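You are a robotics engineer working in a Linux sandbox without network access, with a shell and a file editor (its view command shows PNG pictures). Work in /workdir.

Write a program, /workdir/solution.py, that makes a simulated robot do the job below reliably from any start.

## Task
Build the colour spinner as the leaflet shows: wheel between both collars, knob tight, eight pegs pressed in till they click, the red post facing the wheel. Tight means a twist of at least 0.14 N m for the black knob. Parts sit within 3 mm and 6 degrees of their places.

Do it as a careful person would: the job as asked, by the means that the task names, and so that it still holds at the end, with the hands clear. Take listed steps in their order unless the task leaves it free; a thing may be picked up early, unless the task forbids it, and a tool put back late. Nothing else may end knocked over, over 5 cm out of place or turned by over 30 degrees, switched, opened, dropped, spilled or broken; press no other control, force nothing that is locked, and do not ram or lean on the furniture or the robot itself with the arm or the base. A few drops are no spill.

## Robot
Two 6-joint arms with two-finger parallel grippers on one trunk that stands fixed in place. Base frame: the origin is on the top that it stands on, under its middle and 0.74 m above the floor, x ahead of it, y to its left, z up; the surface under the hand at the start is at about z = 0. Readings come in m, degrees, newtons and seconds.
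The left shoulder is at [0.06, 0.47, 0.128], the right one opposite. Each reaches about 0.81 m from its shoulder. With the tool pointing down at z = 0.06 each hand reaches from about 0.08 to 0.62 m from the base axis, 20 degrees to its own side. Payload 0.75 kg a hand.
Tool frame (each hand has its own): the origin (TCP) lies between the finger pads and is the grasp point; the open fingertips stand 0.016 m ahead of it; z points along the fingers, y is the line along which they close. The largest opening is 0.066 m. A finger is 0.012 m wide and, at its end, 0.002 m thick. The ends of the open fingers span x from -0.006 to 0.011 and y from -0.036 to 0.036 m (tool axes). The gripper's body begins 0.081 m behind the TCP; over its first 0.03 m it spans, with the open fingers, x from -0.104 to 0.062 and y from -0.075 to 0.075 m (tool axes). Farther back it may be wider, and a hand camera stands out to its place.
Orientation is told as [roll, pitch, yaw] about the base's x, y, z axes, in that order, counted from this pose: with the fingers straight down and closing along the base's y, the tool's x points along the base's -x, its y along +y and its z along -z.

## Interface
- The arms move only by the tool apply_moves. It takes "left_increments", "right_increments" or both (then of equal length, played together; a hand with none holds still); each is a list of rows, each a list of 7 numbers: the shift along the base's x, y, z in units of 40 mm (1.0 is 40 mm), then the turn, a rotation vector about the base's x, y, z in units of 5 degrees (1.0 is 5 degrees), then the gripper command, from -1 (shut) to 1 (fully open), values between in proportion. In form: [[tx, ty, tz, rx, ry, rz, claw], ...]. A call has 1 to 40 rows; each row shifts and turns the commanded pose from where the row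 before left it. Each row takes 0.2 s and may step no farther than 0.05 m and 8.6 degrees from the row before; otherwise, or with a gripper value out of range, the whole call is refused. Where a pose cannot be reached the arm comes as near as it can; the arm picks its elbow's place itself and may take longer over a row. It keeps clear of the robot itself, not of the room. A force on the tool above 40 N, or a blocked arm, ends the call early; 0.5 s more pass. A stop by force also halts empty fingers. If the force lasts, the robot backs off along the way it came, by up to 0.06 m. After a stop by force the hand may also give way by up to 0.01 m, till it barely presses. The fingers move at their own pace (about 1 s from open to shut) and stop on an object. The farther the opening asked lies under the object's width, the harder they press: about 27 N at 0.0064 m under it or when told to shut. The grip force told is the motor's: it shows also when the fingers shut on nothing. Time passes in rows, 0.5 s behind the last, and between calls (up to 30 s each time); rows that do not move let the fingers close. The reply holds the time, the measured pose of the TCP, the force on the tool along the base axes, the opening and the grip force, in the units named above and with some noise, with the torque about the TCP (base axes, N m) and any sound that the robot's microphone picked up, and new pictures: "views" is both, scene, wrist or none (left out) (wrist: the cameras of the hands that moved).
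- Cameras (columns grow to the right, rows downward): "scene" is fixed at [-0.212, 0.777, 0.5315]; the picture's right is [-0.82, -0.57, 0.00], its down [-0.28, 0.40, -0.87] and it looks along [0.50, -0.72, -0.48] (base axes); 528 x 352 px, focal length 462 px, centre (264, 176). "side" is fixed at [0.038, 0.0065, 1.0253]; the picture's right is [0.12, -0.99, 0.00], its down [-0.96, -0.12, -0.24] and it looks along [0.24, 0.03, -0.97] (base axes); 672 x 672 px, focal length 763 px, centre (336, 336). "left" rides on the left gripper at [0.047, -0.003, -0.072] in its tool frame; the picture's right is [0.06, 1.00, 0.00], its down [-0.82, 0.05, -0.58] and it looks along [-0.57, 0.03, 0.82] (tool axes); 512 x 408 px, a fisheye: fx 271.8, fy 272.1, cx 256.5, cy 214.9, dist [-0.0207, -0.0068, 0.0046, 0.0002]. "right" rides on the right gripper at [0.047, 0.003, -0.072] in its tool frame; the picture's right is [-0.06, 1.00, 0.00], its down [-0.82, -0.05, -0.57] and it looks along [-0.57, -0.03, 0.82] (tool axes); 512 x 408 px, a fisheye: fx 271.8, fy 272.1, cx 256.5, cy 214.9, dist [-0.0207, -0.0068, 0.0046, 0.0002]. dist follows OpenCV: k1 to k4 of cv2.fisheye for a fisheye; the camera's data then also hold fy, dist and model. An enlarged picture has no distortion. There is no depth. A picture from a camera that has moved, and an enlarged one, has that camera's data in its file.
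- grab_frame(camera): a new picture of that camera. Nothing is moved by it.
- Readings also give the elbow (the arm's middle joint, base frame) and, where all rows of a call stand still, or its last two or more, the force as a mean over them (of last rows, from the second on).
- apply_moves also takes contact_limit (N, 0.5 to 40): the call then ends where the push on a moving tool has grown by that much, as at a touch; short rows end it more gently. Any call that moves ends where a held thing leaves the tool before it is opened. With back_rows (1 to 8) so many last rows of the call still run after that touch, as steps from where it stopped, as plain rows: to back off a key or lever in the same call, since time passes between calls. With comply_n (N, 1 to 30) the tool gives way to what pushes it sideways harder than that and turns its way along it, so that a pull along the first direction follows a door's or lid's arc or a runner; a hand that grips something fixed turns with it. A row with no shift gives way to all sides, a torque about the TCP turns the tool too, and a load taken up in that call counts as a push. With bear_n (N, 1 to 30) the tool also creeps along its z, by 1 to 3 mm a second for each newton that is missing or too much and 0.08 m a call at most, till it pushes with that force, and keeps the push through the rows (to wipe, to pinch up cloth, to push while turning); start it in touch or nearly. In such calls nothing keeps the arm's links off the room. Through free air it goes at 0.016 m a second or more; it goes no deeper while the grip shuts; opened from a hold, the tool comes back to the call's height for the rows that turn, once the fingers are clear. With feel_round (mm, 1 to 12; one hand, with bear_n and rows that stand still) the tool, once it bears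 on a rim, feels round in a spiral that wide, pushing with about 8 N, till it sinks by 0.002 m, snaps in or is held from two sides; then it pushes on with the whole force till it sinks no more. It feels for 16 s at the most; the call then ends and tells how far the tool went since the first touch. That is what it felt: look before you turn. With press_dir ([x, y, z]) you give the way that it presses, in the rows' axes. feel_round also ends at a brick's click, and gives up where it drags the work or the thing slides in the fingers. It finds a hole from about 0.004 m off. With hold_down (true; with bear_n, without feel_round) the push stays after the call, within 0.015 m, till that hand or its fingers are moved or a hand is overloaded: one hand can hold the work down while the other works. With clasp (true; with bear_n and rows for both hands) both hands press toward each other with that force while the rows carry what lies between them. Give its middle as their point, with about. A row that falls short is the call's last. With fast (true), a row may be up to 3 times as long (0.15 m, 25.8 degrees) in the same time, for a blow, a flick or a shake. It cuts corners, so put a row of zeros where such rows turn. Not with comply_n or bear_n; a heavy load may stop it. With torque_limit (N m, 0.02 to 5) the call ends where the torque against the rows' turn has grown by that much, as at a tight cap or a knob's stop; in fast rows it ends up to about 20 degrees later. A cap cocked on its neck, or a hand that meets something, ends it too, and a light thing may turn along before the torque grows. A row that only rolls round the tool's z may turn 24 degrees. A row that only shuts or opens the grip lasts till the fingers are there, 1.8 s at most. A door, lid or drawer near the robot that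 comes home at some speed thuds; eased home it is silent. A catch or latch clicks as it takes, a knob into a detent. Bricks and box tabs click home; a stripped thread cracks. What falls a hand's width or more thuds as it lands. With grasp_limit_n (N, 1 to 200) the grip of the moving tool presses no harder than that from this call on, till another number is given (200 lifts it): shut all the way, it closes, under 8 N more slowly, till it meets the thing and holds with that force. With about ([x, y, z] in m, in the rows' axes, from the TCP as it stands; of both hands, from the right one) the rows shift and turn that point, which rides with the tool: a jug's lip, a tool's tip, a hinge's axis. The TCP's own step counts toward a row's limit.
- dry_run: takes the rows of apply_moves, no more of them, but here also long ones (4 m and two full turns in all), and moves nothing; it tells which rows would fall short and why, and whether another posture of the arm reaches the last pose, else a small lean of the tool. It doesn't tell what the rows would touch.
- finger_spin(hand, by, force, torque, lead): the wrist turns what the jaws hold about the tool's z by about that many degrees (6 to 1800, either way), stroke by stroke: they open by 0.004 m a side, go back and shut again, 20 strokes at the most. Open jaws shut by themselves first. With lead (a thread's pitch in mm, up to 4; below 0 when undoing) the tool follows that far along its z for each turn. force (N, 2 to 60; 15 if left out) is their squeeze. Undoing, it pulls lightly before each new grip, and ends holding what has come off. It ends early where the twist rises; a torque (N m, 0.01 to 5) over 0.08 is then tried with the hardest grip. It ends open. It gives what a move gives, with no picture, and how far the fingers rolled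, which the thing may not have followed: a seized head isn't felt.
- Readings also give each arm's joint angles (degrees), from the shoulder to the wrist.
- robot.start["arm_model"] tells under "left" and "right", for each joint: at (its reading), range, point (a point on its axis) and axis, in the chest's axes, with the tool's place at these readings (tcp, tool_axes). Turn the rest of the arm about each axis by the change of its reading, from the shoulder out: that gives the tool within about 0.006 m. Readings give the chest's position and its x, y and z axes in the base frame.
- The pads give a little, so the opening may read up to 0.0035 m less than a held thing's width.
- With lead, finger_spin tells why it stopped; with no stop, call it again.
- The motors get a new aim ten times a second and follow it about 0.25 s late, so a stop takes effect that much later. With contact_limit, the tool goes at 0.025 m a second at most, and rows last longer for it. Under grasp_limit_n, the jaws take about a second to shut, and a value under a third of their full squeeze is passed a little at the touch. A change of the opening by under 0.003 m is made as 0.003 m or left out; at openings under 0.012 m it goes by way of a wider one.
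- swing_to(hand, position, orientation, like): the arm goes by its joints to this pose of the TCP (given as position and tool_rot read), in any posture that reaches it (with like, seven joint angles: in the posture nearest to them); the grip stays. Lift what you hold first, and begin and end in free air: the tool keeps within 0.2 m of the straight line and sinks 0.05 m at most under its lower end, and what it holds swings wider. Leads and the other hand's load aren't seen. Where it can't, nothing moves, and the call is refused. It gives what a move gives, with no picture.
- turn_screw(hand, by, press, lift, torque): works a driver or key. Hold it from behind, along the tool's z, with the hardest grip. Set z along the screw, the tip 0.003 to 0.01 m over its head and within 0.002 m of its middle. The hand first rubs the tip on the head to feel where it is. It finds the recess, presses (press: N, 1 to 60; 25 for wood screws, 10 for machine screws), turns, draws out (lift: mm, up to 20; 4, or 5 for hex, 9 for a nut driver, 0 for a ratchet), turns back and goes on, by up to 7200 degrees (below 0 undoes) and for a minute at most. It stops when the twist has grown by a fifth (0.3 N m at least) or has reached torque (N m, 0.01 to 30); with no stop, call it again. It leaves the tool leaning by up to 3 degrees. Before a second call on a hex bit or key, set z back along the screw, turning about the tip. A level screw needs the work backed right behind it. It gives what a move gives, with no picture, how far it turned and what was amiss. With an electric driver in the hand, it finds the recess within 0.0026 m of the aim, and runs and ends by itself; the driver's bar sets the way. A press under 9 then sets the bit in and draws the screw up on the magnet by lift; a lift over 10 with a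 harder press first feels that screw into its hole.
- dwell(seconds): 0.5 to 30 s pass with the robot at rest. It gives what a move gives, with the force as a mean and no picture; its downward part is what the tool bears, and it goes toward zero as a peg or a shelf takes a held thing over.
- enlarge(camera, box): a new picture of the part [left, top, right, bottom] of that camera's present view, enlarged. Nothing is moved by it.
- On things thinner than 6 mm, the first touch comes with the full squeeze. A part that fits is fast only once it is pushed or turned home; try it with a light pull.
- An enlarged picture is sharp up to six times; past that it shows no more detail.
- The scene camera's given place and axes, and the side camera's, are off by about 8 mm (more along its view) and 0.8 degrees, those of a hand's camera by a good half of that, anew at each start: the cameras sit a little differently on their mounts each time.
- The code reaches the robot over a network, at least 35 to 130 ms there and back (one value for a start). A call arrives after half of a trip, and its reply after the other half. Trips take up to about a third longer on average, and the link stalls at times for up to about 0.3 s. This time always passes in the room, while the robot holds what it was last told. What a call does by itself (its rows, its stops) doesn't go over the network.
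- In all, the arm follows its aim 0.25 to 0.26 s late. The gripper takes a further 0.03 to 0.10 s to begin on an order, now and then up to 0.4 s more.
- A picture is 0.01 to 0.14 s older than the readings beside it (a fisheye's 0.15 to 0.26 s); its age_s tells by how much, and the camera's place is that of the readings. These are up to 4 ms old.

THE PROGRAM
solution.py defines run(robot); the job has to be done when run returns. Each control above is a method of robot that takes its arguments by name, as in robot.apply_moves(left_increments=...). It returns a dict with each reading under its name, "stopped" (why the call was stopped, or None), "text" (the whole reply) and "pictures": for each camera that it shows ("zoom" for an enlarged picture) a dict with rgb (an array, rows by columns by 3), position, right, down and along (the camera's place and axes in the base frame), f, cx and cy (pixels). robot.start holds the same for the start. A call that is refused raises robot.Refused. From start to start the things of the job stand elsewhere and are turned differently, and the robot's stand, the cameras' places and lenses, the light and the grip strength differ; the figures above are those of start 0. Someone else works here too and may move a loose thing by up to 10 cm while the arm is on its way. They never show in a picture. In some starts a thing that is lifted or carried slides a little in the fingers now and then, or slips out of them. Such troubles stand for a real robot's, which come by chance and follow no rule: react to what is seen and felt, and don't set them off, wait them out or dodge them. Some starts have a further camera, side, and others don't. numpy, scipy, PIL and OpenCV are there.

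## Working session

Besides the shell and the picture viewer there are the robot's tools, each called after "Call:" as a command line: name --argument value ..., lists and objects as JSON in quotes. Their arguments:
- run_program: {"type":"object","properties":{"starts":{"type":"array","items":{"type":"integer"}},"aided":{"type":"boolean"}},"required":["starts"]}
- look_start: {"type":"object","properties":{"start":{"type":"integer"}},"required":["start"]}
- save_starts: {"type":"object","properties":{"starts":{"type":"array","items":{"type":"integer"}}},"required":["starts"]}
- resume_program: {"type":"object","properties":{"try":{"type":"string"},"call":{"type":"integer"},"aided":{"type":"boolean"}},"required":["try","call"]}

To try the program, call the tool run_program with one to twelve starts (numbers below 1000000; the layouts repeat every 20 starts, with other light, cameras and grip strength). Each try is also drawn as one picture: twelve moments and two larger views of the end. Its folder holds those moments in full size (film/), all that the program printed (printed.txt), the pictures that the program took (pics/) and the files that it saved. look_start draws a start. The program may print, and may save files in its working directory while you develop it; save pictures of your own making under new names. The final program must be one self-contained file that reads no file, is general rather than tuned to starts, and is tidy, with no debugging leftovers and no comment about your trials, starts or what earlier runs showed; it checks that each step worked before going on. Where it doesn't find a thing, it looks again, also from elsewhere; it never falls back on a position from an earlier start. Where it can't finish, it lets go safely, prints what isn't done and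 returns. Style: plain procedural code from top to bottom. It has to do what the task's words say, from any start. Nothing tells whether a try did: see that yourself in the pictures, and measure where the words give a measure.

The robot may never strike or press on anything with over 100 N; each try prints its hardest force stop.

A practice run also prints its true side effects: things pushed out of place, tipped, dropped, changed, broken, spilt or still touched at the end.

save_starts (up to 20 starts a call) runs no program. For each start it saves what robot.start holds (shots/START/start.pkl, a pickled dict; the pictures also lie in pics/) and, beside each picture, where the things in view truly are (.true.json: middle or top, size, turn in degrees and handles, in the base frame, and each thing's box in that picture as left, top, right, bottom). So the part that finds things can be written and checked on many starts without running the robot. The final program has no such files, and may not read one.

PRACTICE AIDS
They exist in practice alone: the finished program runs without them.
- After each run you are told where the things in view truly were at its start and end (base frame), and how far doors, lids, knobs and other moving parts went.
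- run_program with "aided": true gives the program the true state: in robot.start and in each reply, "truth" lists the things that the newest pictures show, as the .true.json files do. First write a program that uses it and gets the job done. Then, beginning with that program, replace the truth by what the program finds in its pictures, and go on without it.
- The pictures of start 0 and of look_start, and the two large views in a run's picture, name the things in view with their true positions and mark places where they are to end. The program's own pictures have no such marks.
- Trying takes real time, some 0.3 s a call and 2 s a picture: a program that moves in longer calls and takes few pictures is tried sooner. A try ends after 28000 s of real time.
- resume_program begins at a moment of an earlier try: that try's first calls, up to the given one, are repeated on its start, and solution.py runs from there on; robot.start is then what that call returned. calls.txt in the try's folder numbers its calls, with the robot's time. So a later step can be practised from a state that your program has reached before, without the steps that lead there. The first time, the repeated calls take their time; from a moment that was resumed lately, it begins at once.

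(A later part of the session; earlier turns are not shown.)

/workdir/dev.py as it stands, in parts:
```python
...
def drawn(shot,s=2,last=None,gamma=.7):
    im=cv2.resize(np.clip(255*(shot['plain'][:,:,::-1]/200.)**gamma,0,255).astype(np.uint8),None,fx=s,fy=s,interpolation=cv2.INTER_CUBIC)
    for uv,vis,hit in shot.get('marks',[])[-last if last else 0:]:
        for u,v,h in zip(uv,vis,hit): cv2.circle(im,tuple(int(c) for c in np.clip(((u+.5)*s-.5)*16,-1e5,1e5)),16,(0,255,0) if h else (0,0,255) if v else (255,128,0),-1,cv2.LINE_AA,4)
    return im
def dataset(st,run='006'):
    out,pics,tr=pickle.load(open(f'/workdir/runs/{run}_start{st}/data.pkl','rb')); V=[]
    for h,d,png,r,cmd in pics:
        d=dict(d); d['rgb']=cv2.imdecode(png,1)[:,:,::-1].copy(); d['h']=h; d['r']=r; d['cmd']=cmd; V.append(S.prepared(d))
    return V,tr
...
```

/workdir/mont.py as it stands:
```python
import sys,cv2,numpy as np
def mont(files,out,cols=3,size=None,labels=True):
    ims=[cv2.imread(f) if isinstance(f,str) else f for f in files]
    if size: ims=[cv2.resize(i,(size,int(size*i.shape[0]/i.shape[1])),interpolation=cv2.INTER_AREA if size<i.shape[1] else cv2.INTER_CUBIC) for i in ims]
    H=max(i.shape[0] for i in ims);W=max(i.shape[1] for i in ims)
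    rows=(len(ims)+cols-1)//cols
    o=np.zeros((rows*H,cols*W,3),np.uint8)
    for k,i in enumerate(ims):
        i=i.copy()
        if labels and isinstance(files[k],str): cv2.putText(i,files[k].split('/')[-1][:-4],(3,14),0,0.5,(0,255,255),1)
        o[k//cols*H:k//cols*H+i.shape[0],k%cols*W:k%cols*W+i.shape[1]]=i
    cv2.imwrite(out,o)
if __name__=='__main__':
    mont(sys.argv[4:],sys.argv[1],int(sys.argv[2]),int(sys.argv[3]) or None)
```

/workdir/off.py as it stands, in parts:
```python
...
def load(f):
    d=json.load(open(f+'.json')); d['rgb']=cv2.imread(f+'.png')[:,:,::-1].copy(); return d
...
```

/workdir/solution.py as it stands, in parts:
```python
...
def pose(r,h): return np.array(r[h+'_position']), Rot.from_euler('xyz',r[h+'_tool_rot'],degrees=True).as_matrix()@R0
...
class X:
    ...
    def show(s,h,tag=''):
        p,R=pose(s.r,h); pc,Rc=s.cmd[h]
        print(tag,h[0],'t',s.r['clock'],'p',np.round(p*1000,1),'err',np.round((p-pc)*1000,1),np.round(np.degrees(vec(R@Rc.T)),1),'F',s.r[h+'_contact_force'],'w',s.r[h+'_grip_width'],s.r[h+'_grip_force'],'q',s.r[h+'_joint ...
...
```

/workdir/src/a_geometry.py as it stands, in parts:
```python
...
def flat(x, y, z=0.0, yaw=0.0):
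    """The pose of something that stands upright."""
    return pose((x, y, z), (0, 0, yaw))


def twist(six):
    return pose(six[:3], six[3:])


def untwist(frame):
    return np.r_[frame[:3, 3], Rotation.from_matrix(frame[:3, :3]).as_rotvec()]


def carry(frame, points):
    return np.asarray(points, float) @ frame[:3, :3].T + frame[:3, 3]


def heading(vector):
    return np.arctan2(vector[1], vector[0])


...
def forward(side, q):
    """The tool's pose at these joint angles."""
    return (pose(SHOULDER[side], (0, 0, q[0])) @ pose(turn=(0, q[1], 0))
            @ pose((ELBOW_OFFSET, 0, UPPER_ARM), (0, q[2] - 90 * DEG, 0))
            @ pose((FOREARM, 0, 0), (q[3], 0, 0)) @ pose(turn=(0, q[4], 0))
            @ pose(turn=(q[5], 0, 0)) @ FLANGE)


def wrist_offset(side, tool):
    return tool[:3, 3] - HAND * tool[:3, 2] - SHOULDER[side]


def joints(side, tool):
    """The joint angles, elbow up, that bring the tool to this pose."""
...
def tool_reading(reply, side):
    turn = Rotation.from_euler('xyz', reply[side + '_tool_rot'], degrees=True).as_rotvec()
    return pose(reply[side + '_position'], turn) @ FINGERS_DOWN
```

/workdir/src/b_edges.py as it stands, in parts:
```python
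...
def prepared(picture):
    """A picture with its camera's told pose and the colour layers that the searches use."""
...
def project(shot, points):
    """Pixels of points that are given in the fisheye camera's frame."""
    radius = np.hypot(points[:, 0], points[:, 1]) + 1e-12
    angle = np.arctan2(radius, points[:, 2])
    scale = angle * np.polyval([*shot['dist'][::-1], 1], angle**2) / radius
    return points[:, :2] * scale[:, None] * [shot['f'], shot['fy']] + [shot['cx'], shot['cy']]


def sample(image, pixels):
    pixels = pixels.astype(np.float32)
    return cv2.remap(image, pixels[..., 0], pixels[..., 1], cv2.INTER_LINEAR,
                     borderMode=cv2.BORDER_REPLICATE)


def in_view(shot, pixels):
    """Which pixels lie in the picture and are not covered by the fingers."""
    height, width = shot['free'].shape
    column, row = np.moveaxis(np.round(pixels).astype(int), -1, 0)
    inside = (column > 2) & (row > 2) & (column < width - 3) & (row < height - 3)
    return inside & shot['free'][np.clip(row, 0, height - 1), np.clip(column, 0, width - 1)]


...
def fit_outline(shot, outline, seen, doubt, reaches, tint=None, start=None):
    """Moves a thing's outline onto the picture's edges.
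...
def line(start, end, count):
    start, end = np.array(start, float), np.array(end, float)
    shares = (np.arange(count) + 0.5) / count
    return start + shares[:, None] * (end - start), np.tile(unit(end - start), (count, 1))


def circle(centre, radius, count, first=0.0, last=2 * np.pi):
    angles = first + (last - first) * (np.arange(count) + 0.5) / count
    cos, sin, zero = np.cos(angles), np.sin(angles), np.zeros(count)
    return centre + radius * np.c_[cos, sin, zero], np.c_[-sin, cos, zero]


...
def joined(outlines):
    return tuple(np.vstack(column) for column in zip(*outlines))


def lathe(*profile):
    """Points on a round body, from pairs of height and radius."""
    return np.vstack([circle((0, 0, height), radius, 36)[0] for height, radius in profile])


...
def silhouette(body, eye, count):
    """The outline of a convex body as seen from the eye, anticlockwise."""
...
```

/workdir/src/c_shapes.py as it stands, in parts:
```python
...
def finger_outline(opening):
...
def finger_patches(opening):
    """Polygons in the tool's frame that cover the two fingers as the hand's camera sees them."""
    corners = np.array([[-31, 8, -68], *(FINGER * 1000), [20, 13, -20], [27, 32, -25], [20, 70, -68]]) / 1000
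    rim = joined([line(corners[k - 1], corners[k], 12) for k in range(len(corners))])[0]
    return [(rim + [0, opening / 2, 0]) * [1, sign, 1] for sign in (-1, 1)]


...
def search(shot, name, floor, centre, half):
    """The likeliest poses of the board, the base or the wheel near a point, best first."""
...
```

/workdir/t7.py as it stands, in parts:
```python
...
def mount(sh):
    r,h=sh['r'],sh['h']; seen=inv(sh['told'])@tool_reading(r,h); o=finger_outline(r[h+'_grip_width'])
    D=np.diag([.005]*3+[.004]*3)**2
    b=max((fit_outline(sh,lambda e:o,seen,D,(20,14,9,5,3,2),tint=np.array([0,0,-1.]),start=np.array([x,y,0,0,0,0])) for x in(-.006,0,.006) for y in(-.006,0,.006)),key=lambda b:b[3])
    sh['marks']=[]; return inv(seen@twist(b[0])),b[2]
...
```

```bash
cd /workdir && cat >> t12.py <<'E'
print()
for i in list(range(0,23))+list(range(46,58)): print(np.round(q[i]/DEG),e[i],np.round(dq[i]))
E
python3 t12.py | tail -35
```

```text
[56. 11. 90.  0. 80. 55.] [-0.11 -0.41 -0.22 -0.03 -0.37  0.6 ] [  0.   2.  12.   0. -15.  -0.]
[ 51.   7. 105.   0.  69.   0.] [-0.06 -1.57  0.5  -0.12 -0.83 -0.31] [ -5.  -3.  15.  -0. -11. -56.]
[ 56. -10. 137.   1.  30.  -1.] [ 0.72 -0.83  0.16 -0.71 -0.93  1.2 ] [  7. -12.  29.  -3. -42.   4.]
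[ 50.  -5. 132.   1.  30.  -1.] [ 0.1  -0.26 -0.79 -0.86 -0.46  1.03] [-6.  6. -6. -1.  1.  1.]
[ 53.  -5. 126.   1.  30.  -2.] [ 0.93 -0.32 -0.96 -1.36 -0.14  1.52] [ 3.  0. -6.  0.  1. -0.]
[ 44.  -1. 120.   0.  42.  -0.] [ 0.1  -0.2  -0.55 -0.47 -0.56  0.41] [-10.   6.  -7.  -1.  12.   1.]
[ 46.  -0. 112.  12.  59. -48.] [ 0.43 -0.36 -0.6   0.01 -0.44 -0.01] [  5.   3. -11.   5.  20. -41.]
[ 67.   1. 111. -12.  60.  52.] [ 0.58  0.02 -1.09 -0.82  0.32  1.07] [ 18.  11. -13. -17.  19.  94.]
[66. 34. 49.  0. 78.  1.] [-0.32 -0.9  -0.05 -0.02 -0.66 -0.53] [ -2.  51. -98.  15.  42. -50.]
[67. 34. 60.  0. 56. -0.] [ 0.42 -0.64  0.13 -0.28 -0.49  0.21] [  1.   3.   8.  -0. -21.  -0.]
[68. 41. 54.  1. 53. -0.] [ 0.45 -0.62 -0.79 -0.53 -0.7   0.36] [ 1.  7. -8. -0. -3. -0.]
[69. 34. 65. -9. 59. 21.] [ 0.51 -2.25  0.25 -0.67 -0.21  0.92] [-0. -6.  9. -6.  9. 20.]
[-14. -10. 129.   0.  62. -14.] [ 0.37 -0.33  0.2  -0.28 -0.55  0.1 ] [  0.  13.  15.  -0. -28.   0.]
[-17. -11. 125.   0.  68.  32.] [-0.2  -1.1  -0.41 -0.11 -0.55  0.45] [-4. -1. -5. -0.  6. 46.]
[-18. -11. 124.   0.  68. -57.] [-0.   -0.87 -0.12 -0.01 -0.67 -0.61] [  0.   0.   0.  -0.   0. -90.]
[-16. -28. 141.   3.  42.  -7.] [ 0.34 -0.88  0.45 -0.2  -0.69  0.29] [ 14. -16.  18. -17. -28.  74.]
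[-52.   4.  84.   0.  93. -52.] [-0.07  0.15 -1.76 -0.22  0.52 -0.19] [-17.  45. -79. -18.  52. -26.]
[-52.   6.  96.  -0.  79.  -2.] [-0.15 -0.61  0.62  0.13 -0.7  -0.08] [  0.   3.  12.   0. -15.  50.]
[-54.  12.  94.  -0.  76.  -4.] [-0.35 -0.55 -0.49  0.11 -0.56 -0.68] [-2.  6. -3. -0. -3. -2.]
[-54.  12.  94.  -0.  76. -54.] [-0.33 -0.53 -0.46  0.08 -0.43 -0.76] [  0.   0.   0.  -0.   0. -50.]
[-54.  12.  94.   0.  76.  55.] [-0.28 -0.58 -0.31 -0.09 -0.39  0.35] [  0.   0.   0.   0.   0. 110.]
[-55.  -0. 109.   2.  53.  -6.] [-0.32 -1.17  0.26  0.07 -0.89 -0.22] [ -6. -10.  13.  17. -21. -76.]
[-66.  28.  68.   0.  66.  -1.] [-0.21 -0.5  -0.49  0.04 -0.91  0.26] [ -7.  35. -56.  -3.  22.   9.]
[56. 11. 89.  0. 80. 55.] [-0.01 -0.85  0.5  -0.01 -0.51  0.39] [  0.   2.  12.   0. -15.  -0.]
[ 52.   7. 106.   0.  69.   0.] [-0.38 -1.29  0.24 -0.12 -0.55 -0.43] [ -5.  -3.  15.  -0. -11. -56.]
[ 56. -10. 137.   0.  29.  -0.] [ 0.52 -0.77  0.01 -0.44 -0.64  0.42] [  7. -12.  29.  -3. -42.   4.]
[ 50.  -5. 132.   1.  30.  -1.] [ 0.08  0.09 -0.86 -0.74 -0.83  1.27] [-6.  6. -6. -1.  1.  1.]
[ 54.  -5. 126.   0.  31.  -0.] [ 0.38 -0.19 -0.77 -0.12 -0.54  0.4 ] [ 3.  0. -6.  0.  1. -0.]
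[ 44.  -1. 120.   0.  42.  -1.] [-0.14 -0.25 -0.71 -0.45 -0.43  0.64] [-10.   6.  -7.  -1.  12.   1.]
[ 46.  -0. 112.  12.  59. -48.] [ 0.47 -0.47 -0.64  0.03 -0.4  -0.15] [  5.   3. -11.   5.  20. -41.]
[ 67.   1. 110. -12.  60.  52.] [ 0.68 -0.14 -0.9  -0.66  0.11  0.9 ] [ 18.  11. -13. -17.  19.  94.]
[63. 36. 46.  0. 80. -0.] [ 0.01 -1.19  0.53 -0.5  -1.05  0.06] [  -4.   55. -105.   15.   45.  -49.]
[65. 36. 58.  0. 58.  0.] [ 0.3  -1.03  0.84 -0.25 -1.01 -0.04] [  2.   2.   9.  -0. -21.  -0.]
[66. 42. 52.  0. 53. -0.] [ 0.36 -0.68 -0.7  -0.36 -0.72  0.04] [ 1.  7. -8. -0. -3. -0.]
[66. 35. 64. -7. 59. 18.] [-0.06 -2.32  0.11 -0.37 -0.18  0.62] [-1. -6. 10. -5.  8. 17.]
```

```bash
cd /workdir && cat > t13.py <<'E'
from t7 import *
V,tr=dataset(0,'007'); vs=[d for d in V[:14] if d['h']=='right']; M=mount(vs[0])[0]
# warp the open picture onto the inner face's plane (x right, z up), for two openings
I=[]
for sh in (vs[0],vs[2]):
  w=sh['r']['right_grip_width']
  for s in(1,):
    x,z=np.meshgrid(np.arange(-45,55,.125)/1000,np.arange(22,-78,-.125)/1000); y=s*(w/2+.102*(.016-z))
    uv=project(sh,carry(inv(M),np.c_[x.ravel(),y.ravel(),z.ravel()])).reshape(*x.shape,2)
    im=np.clip(255*(sample(sh['plain'],uv)[:,:,::-1]/90.)**.7,0,255).astype(np.uint8).copy()
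    for k in range(-40,55,10): cv2.line(im,((k+45)*8,0),((k+45)*8,800),(0,255,0) if k else (0,0,255),1)
    for k in range(20,-78,-10): cv2.line(im,(0,(22-k)*8),(800,(22-k)*8),(0,255,0) if k else (0,0,255),1)
    I.append(im)
sh=vs[5]; im=drawn(sh,2,gamma=.5); w=sh['r']['right_grip_width']
for x,z in((25,-33),(14,-10)):
  for y in range(0,50,10):
    u=project(sh,carry(inv(M),[[x/1000,w/2+y/1000,z/1000]]))[0]; cv2.circle(im,(int(u[0]*2),int(u[1]*2)),3,(0,0,255),-1)
mont(I+[im[:800,224:]],'v/a.png',3,660)
E
python3 t13.py
```

```text
(no output)
```

View /workdir/v/a.png

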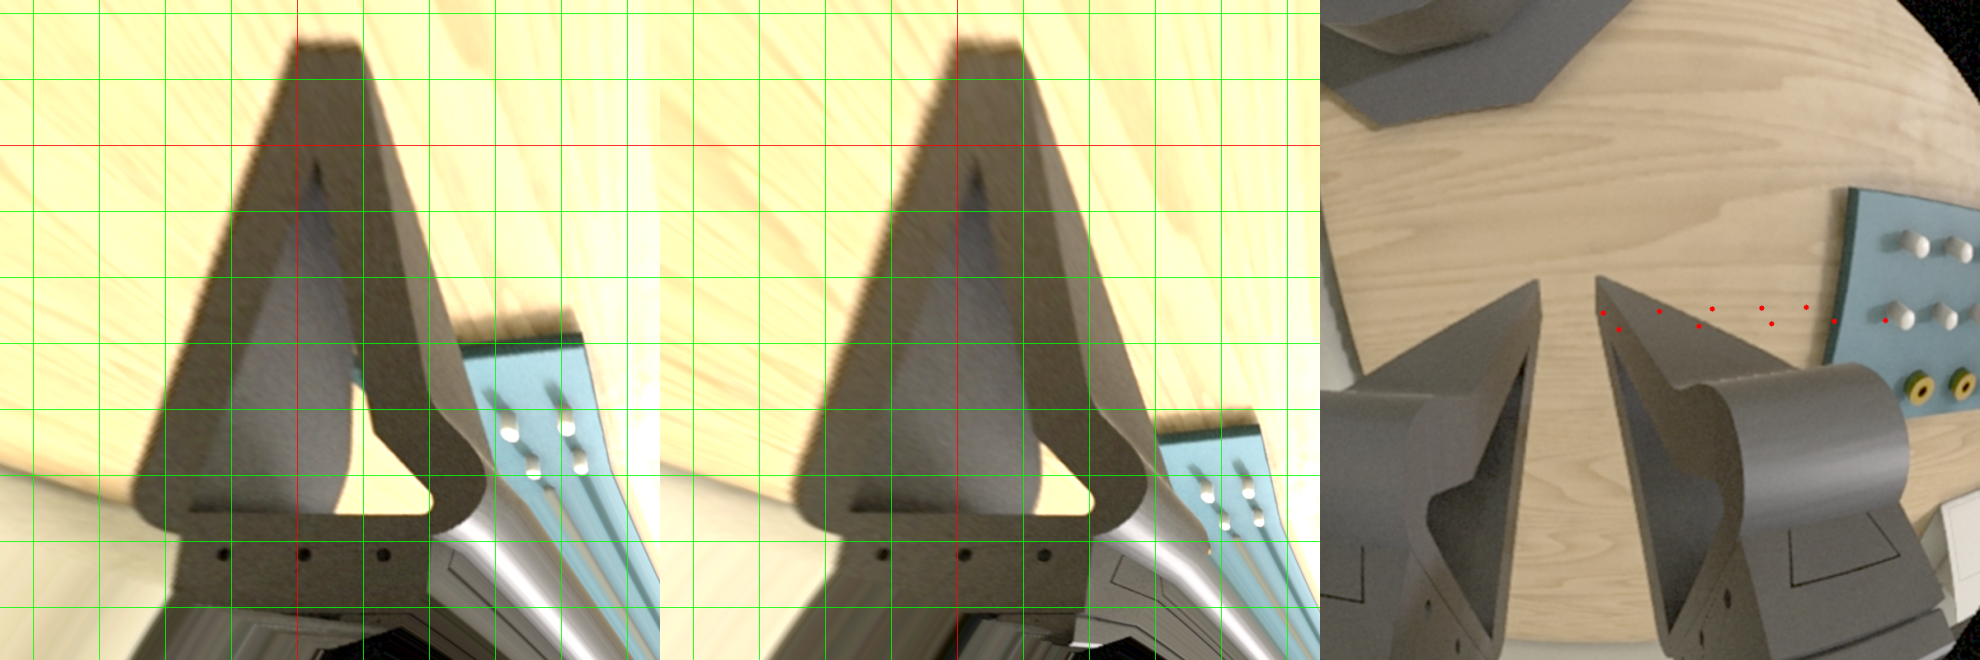

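```bash
cd /workdir && cat > src/d_motion.py <<'E'


# ---------------------------------------------------------------- what the program knows

FULL_OPENING = 0.066
BLOCKS = {'left': np.arange(0, 12), 'right': np.arange(12, 24),
          'board': np.arange(24, 30), 'base': np.arange(30, 36), 'wheel': np.arange(36, 42)}
ARM_DOUBT = np.r_[np.array([1, 0.5, 0.5, 2.2, 1.5, 2.5]) * DEG, [0.0006] * 3, [0.3 * DEG] * 3]

job = {}     # the robot, and the covariance of the arms' errors and the things' poses
arms = {}    # for each arm its readings, its commanded pose and its calibration
things = {}  # poses of the board, the base and the wheel


def begin(robot):
    job.update(robot=robot, doubt=np.diag(np.r_[ARM_DOUBT, ARM_DOUBT, np.zeros(18)]**2))
    things.clear()
    for side in SHOULDER:
        arms[side] = dict(command=tool_reading(robot.start, side), asked=FULL_OPENING, error=np.zeros(12),
                          bias=np.zeros(6), way=np.zeros(6), mount=None, held=None)
    note(robot.start)


def note(reply):
    for side, arm in arms.items():
        arm.update(reading=tool_reading(reply, side), opening=reply[side + '_grip_width'],
                   squeeze=reply[side + '_grip_force'], force=np.array(reply[side + '_contact_force']))
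    return reply


def true_pose(side, reading=None, error=None):
    """Where the tool truly is: the joints' readings are off by constant angles."""
    reading = arms[side]['reading'] if reading is None else reading
    error = arms[side]['error'] if error is None else error
    return forward(side, joints(side, reading) + error[:6]) @ twist(error[6:])


# ---------------------------------------------------------------- moving

def slack(q):
    """How far gravity pulls each joint off its aim, and how far friction holds it back."""
    elbow = ELBOW_OFFSET * np.cos(q[1]) + UPPER_ARM * np.sin(q[1])
    forearm = FOREARM * np.sin(q[1] + q[2])
    sag = np.array([0, 3.0 * elbow + 2.0 * forearm, 2.1 * forearm, 0, 0, 0])
    return sag * DEG, np.array([0.27, 0.42 + 1.4 * max(elbow, 0), 0.5, 0.17, 0.17, 0.3]) * DEG


def rows_between(start, end, opening):
    shift = end[:3, 3] - start[:3, 3]
    turn = Rotation.from_matrix(end[:3, :3] @ start[:3, :3].T).as_rotvec()
    count = int(max(norm(shift) / 0.048, norm(turn) / (8.3 * DEG))) + 1
    return [[*map(float, shift / count / 0.04), *map(float, turn / count / (5 * DEG)),
             float(2 * opening / FULL_OPENING - 1)]] * count


def move(side, *legs, opening=None, rest=0, free=True, **options):
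    """Moves the tool through true poses, each given with the length of its steps.

    The aims lead the joints by their sag and friction. What is still missing at the end of a
    move through free air is remembered and made up for in the next ones.
    """
    arm = arms[side]
    arm['asked'] = arm['asked'] if opening is None else opening
    q, rows = joints(side, arm['reading']), []
    first = q
    for goal, step in legs:
        target = joints(side, goal @ inv(twist(arm['error'][6:]))) - arm['error'][:6]
        origin, start, end = q, forward(side, q)[:3, 3], forward(side, target)[:3, 3]
        count = int(max(norm(end - start), 0.25 * abs(target - q).max()) / step) + 1
        for share in np.arange(1, count + 1) / count:
            between = forward(side, origin + share * (target - origin))
            between[:3, 3] = start + share * (end - start)
            before, q = q, joints(side, between)
            arm['way'] = np.where(abs(q - before) * count > 0.05 * DEG, np.sign(q - before), arm['way'])
            sag, friction = slack(q)
            command = forward(side, q - sag + arm['way'] * friction + arm['bias'])
            rows += rows_between(arm['command'], command, arm['asked'])
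            arm['command'] = command
    rows += rows_between(arm['command'], arm['command'], arm['asked']) * rest
    while rows:
        part, rows = rows[:40], rows[40:]
        wanted = {key: value for key, value in options.items() if key != 'views' or not rows}
        reply = note(job['robot'].apply_moves(**{side + '_increments': part}, **wanted))
        if reply['stopped']:
            LOG('STOP', reply['stopped'])  #DEV
            arm['command'] = arm['reading']
            return reply
    if free and legs:
        arm['bias'] += 0.7 * np.clip(q - joints(side, arm['reading']), -DEG, DEG)
    LOG('  move', side[0], reply['clock'], true_pose(side)[:3, 3] * 1000, 'miss', (arm['reading'] - forward(side, q))[:3, 3] * 1000, (joints(side, arm['reading']) - q) / DEG, 'dq', (q - first) / DEG, 'F', arm['force'], 'w', arm['opening'], arm['squeeze'], SOUND(reply))  #DEV
    return reply


def grasp_pose(point, yaw, lean=0.0):
    """The tool's pose with its fingertips at a point, leaning so that they point along `yaw`."""
    return flat(*point, yaw) @ pose(turn=(0, -lean, 0)) @ FINGERS_DOWN @ pose(-PINCH)


def raised(frame, height):
    return flat(0, 0, height) @ frame


PINCH = np.array([0.004, 0, 0.016])
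FAST, SLOW = 0.03, 0.004
E
cat > src/e_seeing.py <<'E'


# ---------------------------------------------------------------- seeing

def calibrate_fingers(side, shot):
    """Finds the camera's place on the hand from the fingers in its picture."""
    arm = arms[side]
    seen = inv(shot['told']) @ arm['reading']
    outline = finger_outline(arm['opening'])
    fits = [fit_outline(shot, lambda eye: outline, seen, np.diag([0.005] * 3 + [0.004] * 3)**2,
                        (20, 14, 9, 5, 3, 2), -UP, (x, y, 0, 0, 0, 0))
            for x in (-0.008, -0.003, 0.003, 0.008) for y in (-0.006, 0, 0.006)]
    shift, _, share, _ = max(fits, key=lambda fit: fit[3])
    shot.pop('marks', 0)  #DEV
    LOG('fingers', side, shift[:3] * 1000, share)  #DEV
    if share > 0.88:
        arm['mount'] = inv(seen @ twist(shift))


def cover(shot, points, margin=3):
    """Marks the polygon with these corners, given in the camera's frame, as hidden."""
    mask = cv2.fillPoly(np.zeros(shot['free'].shape, np.uint8), [np.int32(project(shot, points))], 1)
    shot['free'] = shot['free'] & (cv2.dilate(mask, np.ones((2 * margin + 1,) * 2)) == 0)


def look(side, *legs, opening=None):
    """Moves, lets the arm come to rest and returns its camera's picture."""
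    arm = arms[side]
    reply = move(side, *legs, opening=opening, rest=3, views='wrist')
    shot = prepared(reply['pictures'][side])
    KEEP(side, shot)  #DEV
    if arm['mount'] is None:
        calibrate_fingers(side, shot)
        if arm['mount'] is None:
            return None
    shot.update(side=side, reading=arm['reading'], camera=true_pose(side) @ arm['mount'])
    for patch in finger_patches(arm['opening']):
        cover(shot, carry(inv(arm['mount']), patch))
    return shot


def loosen(name, sideways, turn, height=0.0, tilt=0.0):
    """Widens the doubt about a thing's pose."""
    index = BLOCKS[name]
    job['doubt'][index, index] += np.array([sideways, sideways, height, tilt, tilt, turn])**2


def forget(name):
    job['doubt'][BLOCKS[name], :] = job['doubt'][:, BLOCKS[name]] = 0
    loosen(name, 0.01, 4 * DEG, 0.001, 0.15 * DEG)


def measure(shot, name, guess, reaches):
    """Fits the board, the base or the wheel, and relates the fit to all that is in doubt."""
    side, arm, shape = shot['side'], arms[shot['side']], BIG[name]
    seen = inv(true_pose(side, shot['reading']) @ arm['mount']) @ guess
    slopes = np.zeros((6, len(job['doubt'])))
    slopes[:, BLOCKS[name]] = np.eye(6)
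    for column, step in zip(BLOCKS[side], 1e-4 * np.eye(12)):
        camera = true_pose(side, shot['reading'], arm['error'] + step) @ arm['mount']
        slopes[:, column] = untwist(inv(camera @ seen) @ guess) / 1e-4
    doubt = slopes @ job['doubt'] @ slopes.T + np.diag([0.0003] * 3 + [0.1 * DEG] * 3)**2
    start = fit_outline(shot, shape['outline'], seen, doubt, reaches, shape['tint'])[0]
    shift, left, share, hits = fit_outline(shot, shape['details'], seen, doubt, (4, 3, 2, 2), None, start)
    return dict(guess=guess, shift=shift, doubt=doubt, left=left, slopes=slopes, share=share, hits=hits)


def adopt(shot, name, fit):
    """Lets a fit correct the thing's pose and the arm's calibration."""
    gain = job['doubt'] @ fit['slopes'].T @ inv(fit['doubt'])
    change = gain @ fit['shift']
    job['doubt'] -= gain @ (fit['doubt'] - fit['left']) @ gain.T
    things[name] = fit['guess']
    for key in things:
        things[key] = things[key] @ twist(change[BLOCKS[key]])
    for side, arm in arms.items():
        arm['error'] = arm['error'] + change[BLOCKS[side]]
    shot['camera'] = true_pose(shot['side'], shot['reading']) @ arms[shot['side']]['mount']
    LOG('see', name, '%.2f' % fit['share'], fit['hits'], fit['shift'][:3] * 1000, fit['shift'][3:] / DEG, 'at', things[name][:3, 3] * 1000, '%.1f' % (heading(things[name][:, 0]) / DEG), 'err', arms[shot['side']]['error'][:6] / DEG)  #DEV


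def socket_darkness(shot, frame):
    """How much darker the picture is at the base's socket than around it."""
    spots = np.vstack([circle(SOCKET, 0.003, 8)[0], circle(SOCKET, 0.016, 8)[0]])
    pixels = project(shot, carry(inv(shot['camera']) @ frame, spots))
    brightness = sample(shot['tints'], pixels[None])[0, :, 2]
    return (np.median(brightness[8:]) - np.median(brightness[:8])) * in_view(shot, pixels[:8]).all()


def track(shot, name):
    """Looks for a thing where it was last seen."""
    fit = measure(shot, name, things[name], (9, 5))
    good = fit['share'] > 0.6 and fit['hits'] > 50
    if good:
        adopt(shot, name, fit)
    else:
        LOG('lost', name, fit['share'], fit['hits'])  #DEV
    return good


def discover(shot, name, floor, centre, half):
    """Looks for a thing anywhere near a point."""
    before = job['doubt'].copy()
    forget(name)
    fits = [measure(shot, name, guess, (20, 14, 9, 5)) for guess in search(shot, name, floor, centre, half)]
    if name == 'base':
        fits = [fit for fit in fits if socket_darkness(shot, fit['guess'] @ twist(fit['shift'])) > 0.4]
    fits = [fit for fit in fits if fit['share'] > 0.75 and fit['hits'] > 100]
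    if fits:
        adopt(shot, name, max(fits, key=lambda fit: fit['hits']))
    else:
        job['doubt'] = before
        LOG('not found', name)  #DEV
    return bool(fits)
E
cat > devhead.py <<'E'


import pickle, time  #DEV
np.set_printoptions(precision=1, suppress=True, linewidth=250)  #DEV
SHOTS = []  #DEV
def LOG(*a):  #DEV
    with open('log.txt', 'a') as f: print(*[np.round(x, 2) if isinstance(x, np.ndarray) and abs(x).max() < 2 else x for x in a], file=f)  #DEV
def SOUND(reply):  #DEV
    return ' | '.join(l for l in reply['text'].split('\n') if not l.startswith(('left_', 'right_', 'chest', 'clock')))[:300]  #DEV
def DEBUG(shot, frame, points, visible, hits):  #DEV
    shot.setdefault('marks', []).append((project(shot, carry(frame, points)), visible, hits))  #DEV
def FLUSH():  #DEV
    if SHOTS and SHOTS[-1]:  #DEV
        shot = SHOTS[-1]; SHOTS[-1] = None  #DEV
        pickle.dump({k: v for k, v in shot.items() if k not in ('plain', 'tints', 'rgb', 'free')} | {'png': cv2.imencode('.png', shot['rgb'][:, :, ::-1])[1]}, open('shot%03d.pkl' % len(SHOTS), 'wb'))  #DEV
def KEEP(side, shot):  #DEV
    import copy  #DEV
    FLUSH(); SHOTS.append(shot); LOG('SHOT', len(SHOTS), side)  #DEV
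    shot['state'] = copy.deepcopy((side, job['doubt'], arms, things))  #DEV
E
cat > dev.py <<'E'
import sys,types,pickle,numpy as np,cv2,glob
from mont import mont
np.set_printoptions(precision=2,suppress=True,linewidth=220)
def source(): return ''.join(open(f).read() for f in sorted(glob.glob('/workdir/src/*.py')))
S=types.ModuleType('S'); S.DEBUG=None
open('/tmp/S.py','w').write(source())
exec(compile(source(),'/tmp/S.py','exec'),S.__dict__)
globals().update({k:v for k,v in S.__dict__.items() if not k.startswith('__')})
def dbg(shot,frame,points,visible,hits): shot.setdefault('marks',[]).append((S.project(shot,S.carry(frame,points)),visible,hits))
S.DEBUG=dbg; S.LOG=print; S.KEEP=lambda *a:0
def drawn(shot,s=2,last=None,gamma=.7):
    im=cv2.resize(np.clip(255*(shot['plain'][:,:,::-1]/200.)**gamma,0,255).astype(np.uint8),None,fx=s,fy=s,interpolation=cv2.INTER_CUBIC)
    for uv,vis,hit in shot.get('marks',[])[-last if last else 0:]:
        for u,v,h in zip(uv,vis,hit): cv2.circle(im,tuple(int(c) for c in np.clip(((u+.5)*s-.5)*16,-1e5,1e5)),16,(0,255,0) if h else (0,0,255) if v else (255,128,0),-1,cv2.LINE_AA,4)
    return im
def dataset(st,run='006'):
    out,pics,tr=pickle.load(open(f'/workdir/runs/{run}_start{st}/data.pkl','rb')); V=[]
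    for h,d,png,r,cmd in pics:
        d=dict(d); d['rgb']=cv2.imdecode(png,1)[:,:,::-1].copy(); d['h']=h; d['r']=r; d['cmd']=cmd; V.append(S.prepared(d))
    return V,tr
def rundir(run,st): return glob.glob(f'/workdir/runs/{int(run):03d}_start{st}')[0]
def getshot(run,st,n):
    d=pickle.load(open(f'{rundir(run,st)}/shot{n:03d}.pkl','rb')); d['rgb']=cv2.imdecode(d['png'],1)[:,:,::-1].copy(); return S.prepared(d)
def replay(run,st,n):
    sh=getshot(run,st,n); side,P,a,t=sh['state']; S.job['doubt']=P; S.arms.clear(); S.arms.update(a); S.things.clear(); S.things.update(t); sh['marks']=[]
    arm=a[side]
    if arm['mount'] is None: S.calibrate_fingers(side,sh)
    sh.update(side=side,reading=arm['reading'],camera=S.true_pose(side)@arm['mount'])
    for patch in S.finger_patches(arm['opening']): S.cover(sh,S.carry(inv(arm['mount']),patch))
    return sh
STS=[0,1,2,3,5,6,9,10,13,16]
E
cat > show.py <<'E'
# show.py run start n1,n2,... [cols size last box]
from dev import *
run,st=sys.argv[1:3]; ns=[int(v) for v in sys.argv[3].split(',')]; a=sys.argv[4:]+['']*4
cols=int(a[0] or 3); size=int(a[1] or 660); last=int(a[2] or 1); box=[int(v) for v in a[3].split(',')] if a[3] else [0,0,512,408]
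s=max(2,int(np.ceil(size/(box[2]-box[0])))); I=[]
for n in ns:
    sh=getshot(run,st,n)
    if last<0: sh['marks']=[]
    im=drawn(sh,s,max(last,0))[box[1]*s:box[3]*s,box[0]*s:box[2]*s].copy(); cv2.putText(im,str(n),(5,30),0,1,(0,255,255),2); I.append(im)
mont(I,'v/a.png',cols,size)
E
cat > build.sh <<'E'
#!/bin/bash
# build.sh [extra.py]: development build with logging
cd /workdir; cat src/a_*.py devhead.py src/[b-z]_*.py $1 > solution.py; python3 -m py_compile solution.py
E
chmod +x build.sh
cat > x1.py <<'E'

COLLAR = lathe((0, 0.012), (0.012, 0.012))
def collar_outline(eye):
    return joined([silhouette(COLLAR, eye, 40), circle(0.012 * UP, 0.0054, 16), circle(0.012 * UP, 0.012, 24)])

def azimuth(side, point):
    return heading(point[:2] - SHOULDER[side][:2])

def survey():
    for side, name, floor, spots in (('right', 'board', 0, [(0.31, -0.17)]), ('left', 'wheel', TRAY_FLOOR, [(0.33, 0.36)]), ('left', 'base', 0, [(0.31, 0.12)])):
        for x, y in spots:
            shot = look(side, (grasp_pose((x, y, 0.27), 0, -6 * DEG), FAST))
            if shot and discover(shot, name, floor, (x, y), 0.2):
                break
        c = things[name][:3, 3]
        for yaw, lean, z in ((-35, 10, 0.16), (45, 15, 0.14)):
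            yaw = yaw * DEG + 0.5 * azimuth(side, c)
            shot = look(side, (grasp_pose(c + [0.01 * np.cos(yaw), 0.01 * np.sin(yaw), z], yaw, lean * DEG * (name != 'base')), FAST))
            loosen(name, .0003, .1 * DEG)
            track(shot, name)
    move('left', (grasp_pose((0.25, 0.40, 0.22), 0), FAST))

def zoom(side, box=(176, 110, 336, 270)):
    job['robot'].enlarge(camera=side, box=list(box))

def true(reply, name):
    for t in reply.get('truth', []):
        if name in t['name']: LOG('   TRUTH', t)

def run(robot):
    try: go(robot)
    finally: FLUSH()

def go(robot):
    begin(robot)
    survey()
    side = 'right'; arm = arms[side]
    S = carry(things['base'], SPINDLE)
    lean = next(l for l in np.arange(20, 50, 2) * DEG if norm(wrist_offset(side, grasp_pose(S + 0.11 * UP, azimuth(side, S), l))) < 0.58)
    LOG('lean', lean / DEG)
    shot = look(side, (grasp_pose(S + [0, -0.04, 0.14], azimuth(side, S), lean), FAST)); track(shot, 'base')
    c = [np.array(t['centre']) for t in robot.start['truth'] if 'collar' in t['name']][0]
    part = flat(c[0], c[1], BOARD_TOP)
    G = lambda h: grasp_pose(part[:3, 3] + h * UP, azimuth(side, c), lean)
    shot = look(side, (G(0.13), FAST), (G(0.04), FAST), opening=0.042); track(shot, 'board')
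    f = fit_outline(shot, collar_outline, inv(shot['camera']) @ part, np.diag([.004, .004, .0005, .005, .005, .001])**2, (9, 5, 3, 2))
    part = part @ twist(f[0]); LOG('collar', part[:3, 3] * 1000, f[2])
    shot = look(side, (G(0.02), .01), (G(0.0065), SLOW))
    f = fit_outline(shot, collar_outline, inv(shot['camera']) @ part, np.diag([.002, .002, .0005, .005, .005, .001])**2, (5, 3, 2))
    LOG('collar', f[0] * 1000, f[2]); zoom(side)
    move(side, opening=0, rest=6)
    held = inv(true_pose(side)) @ part; LOG('held', held[:3, 3] * 1000)
    def see_held(shot):
        f = fit_outline(shot, collar_outline, inv(arm['mount']) @ held, np.diag([.002, .002, .002, .06, .06, .001])**2, (7, 5, 3, 2))
        h = held @ twist(f[0]); w = true_pose(side) @ h; LOG('held', h[:3, 3] * 1000, f[2], 'world', w[:3, 3] * 1000, w[:3, 2] / DEG); return h
    shot = look(side, (G(0.03), .008)); held = see_held(shot); zoom(side)
    true(robot.grab_frame(camera=side), 'collar')
    def over(z):
        S = carry(things['base'], SPINDLE)
        want = grasp_pose(S, azimuth(side, S), lean); want[:3, 3] += S + z * UP - (want @ held)[:3, 3]; return want
    shot = look(side, (G(0.12), FAST), (over(0.12), FAST), (over(0.1), SLOW)); held = see_held(shot); loosen('base', .001, .3 * DEG); track(shot, 'base'); zoom(side)
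    for k in range(8):
        move(side, (over(0.097), SLOW))
    shot = look(side); held = see_held(shot); loosen('base', .001, .3 * DEG); track(shot, 'base'); zoom(side)
    true(robot.grab_frame(camera=side), 'collar')
    for z in (.09, .084, .078, .072, .06, .045, .03):
        r = move(side, (over(z), SLOW), free=False)
    shot = look(side); held = see_held(shot); loosen('base', .003, 1 * DEG); track(shot, 'base'); zoom(side)
    LOG(move(side, opening=0.04, rest=5)['text'])
    shot = look(side, (raised(true_pose(side), 0.08), .01)); loosen('base', .003, 1 * DEG); track(shot, 'base'); zoom(side)
    true(robot.grab_frame(camera=side), 'collar')
E
./build.sh x1.py
```

```text
(no output)
```

Call:
run_program --starts '[0,9]' --aided true

```text
start 0: the program ran to its end; ended at 73 s after 44 calls; force stops 0; side effects: none; picture: runs/008_start0/film.png
truly, at the start (base frame, m): spindle base middle [0.295, 0.139, 0.046], turned -93.0 degrees; brass collar middle [0.34, -0.103, 0.02], turned -90.0 degrees; colour wheel middle [0.321, 0.407, 0.022], turned -99.0 degrees; brass collar middle [0.34, -0.157, 0.02], turned -90.0 degrees; red marker post middle [0.358, -0.046, 0.045], turned -180.0 degrees; black knob middle [0.352, -0.219, 0.028], turned -45.0 degrees; white peg middle [0.28, -0.065, 0.02], turned -90.0 degrees; white peg middle [0.28, -0.11, 0.02], turned -90.0 degrees; white peg middle [0.28, -0.155, 0.02], turned -90.0 degrees; white peg middle [0.28, -0.2, 0.02], turned -90.0 degrees; white peg middle [0.232, -0.065, 0.02], turned -90.0 degrees; white peg middle [0.232, -0.11, 0.02], turned -90.0 degrees; white peg middle [0.232, -0.155, 0.02], turned -90.0 degrees; white peg middle [0.232, -0.2, 0.02], turned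 -90.0 degrees; peg board middle [0.29, -0.133, 0.007], turned -90.0 degrees; colour spinner leaflet middle [0.586, 0.203, 0.133], turned -84.0 degrees
truly, at the end (base frame, m): spindle base middle [0.295, 0.139, 0.046], turned -93.0 degrees; brass collar middle [0.296, 0.154, 0.03], turned -76.0 degrees; colour wheel middle [0.321, 0.407, 0.022], turned -99.0 degrees; brass collar middle [0.34, -0.157, 0.02], turned -90.0 degrees; red marker post middle [0.358, -0.046, 0.045], turned -180.0 degrees; black knob middle [0.352, -0.219, 0.028], turned -45.0 degrees; white peg middle [0.28, -0.065, 0.02], turned -90.0 degrees; white peg middle [0.28, -0.11, 0.02], turned -90.0 degrees; white peg middle [0.28, -0.155, 0.02], turned -90.0 degrees; white peg middle [0.28, -0.2, 0.02], turned -90.0 degrees; white peg middle [0.232, -0.065, 0.02], turned -90.0 degrees; white peg middle [0.232, -0.11, 0.02], turned -90.0 degrees; white peg middle [0.232, -0.155, 0.02], turned -90.0 degrees; white peg middle [0.232, -0.2, 0.02], turned -90.0 degrees; wheel tray middle [0.321, 0.407, 0.007], turned -99.0 degrees; colour spinner leaflet middle [0.586, 0.203, 0.133], turned -84.0 degrees

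start 9: the program ran to its end; ended at 73 s after 44 calls; force stops 0; side effects: none; picture: runs/008_start9/film.png
truly, at the start (base frame, m): spindle base middle [0.312, 0.131, 0.046], turned 173.0 degrees; brass collar middle [0.34, -0.103, 0.02], turned -90.0 degrees; colour wheel middle [0.341, 0.408, 0.022], turned -96.0 degrees; brass collar middle [0.34, -0.157, 0.02], turned -90.0 degrees; red marker post middle [0.358, -0.046, 0.045], turned -180.0 degrees; black knob middle [0.321, -0.224, 0.028], turned -63.0 degrees; white peg middle [0.28, -0.065, 0.02], turned -90.0 degrees; white peg middle [0.28, -0.11, 0.02], turned -90.0 degrees; white peg middle [0.28, -0.155, 0.02], turned -90.0 degrees; white peg middle [0.28, -0.2, 0.02], turned -90.0 degrees; white peg middle [0.232, -0.065, 0.02], turned -90.0 degrees; white peg middle [0.232, -0.11, 0.02], turned -90.0 degrees; white peg middle [0.232, -0.155, 0.02], turned -90.0 degrees; white peg middle [0.232, -0.2, 0.02], turned -90.0 degrees; peg board middle [0.29, -0.133, 0.007], turned -90.0 degrees; colour spinner leaflet middle [0.574, 0.249, 0.133], turned -91.0 degrees
truly, at the end (base frame, m): spindle base middle [0.312, 0.131, 0.046], turned 173.0 degrees; brass collar middle [0.327, 0.129, 0.03], turned -79.0 degrees; colour wheel middle [0.341, 0.408, 0.022], turned -96.0 degrees; brass collar middle [0.34, -0.157, 0.02], turned -90.0 degrees; red marker post middle [0.358, -0.046, 0.045], turned -180.0 degrees; black knob middle [0.321, -0.224, 0.028], turned -63.0 degrees; white peg middle [0.28, -0.065, 0.02], turned -90.0 degrees; white peg middle [0.28, -0.11, 0.02], turned -90.0 degrees; white peg middle [0.28, -0.155, 0.02], turned -90.0 degrees; white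 peg middle [0.28, -0.2, 0.02], turned -90.0 degrees; white peg middle [0.232, -0.065, 0.02], turned -90.0 degrees; white peg middle [0.232, -0.11, 0.02], turned -90.0 degrees; white peg middle [0.232, -0.155, 0.02], turned -90.0 degrees; white peg middle [0.232, -0.2, 0.02], turned -90.0 degrees; wheel tray middle [0.341, 0.408, 0.007], turned -96.0 degrees; colour spinner leaflet middle [0.574, 0.249, 0.133], turned -91.0 degrees
```

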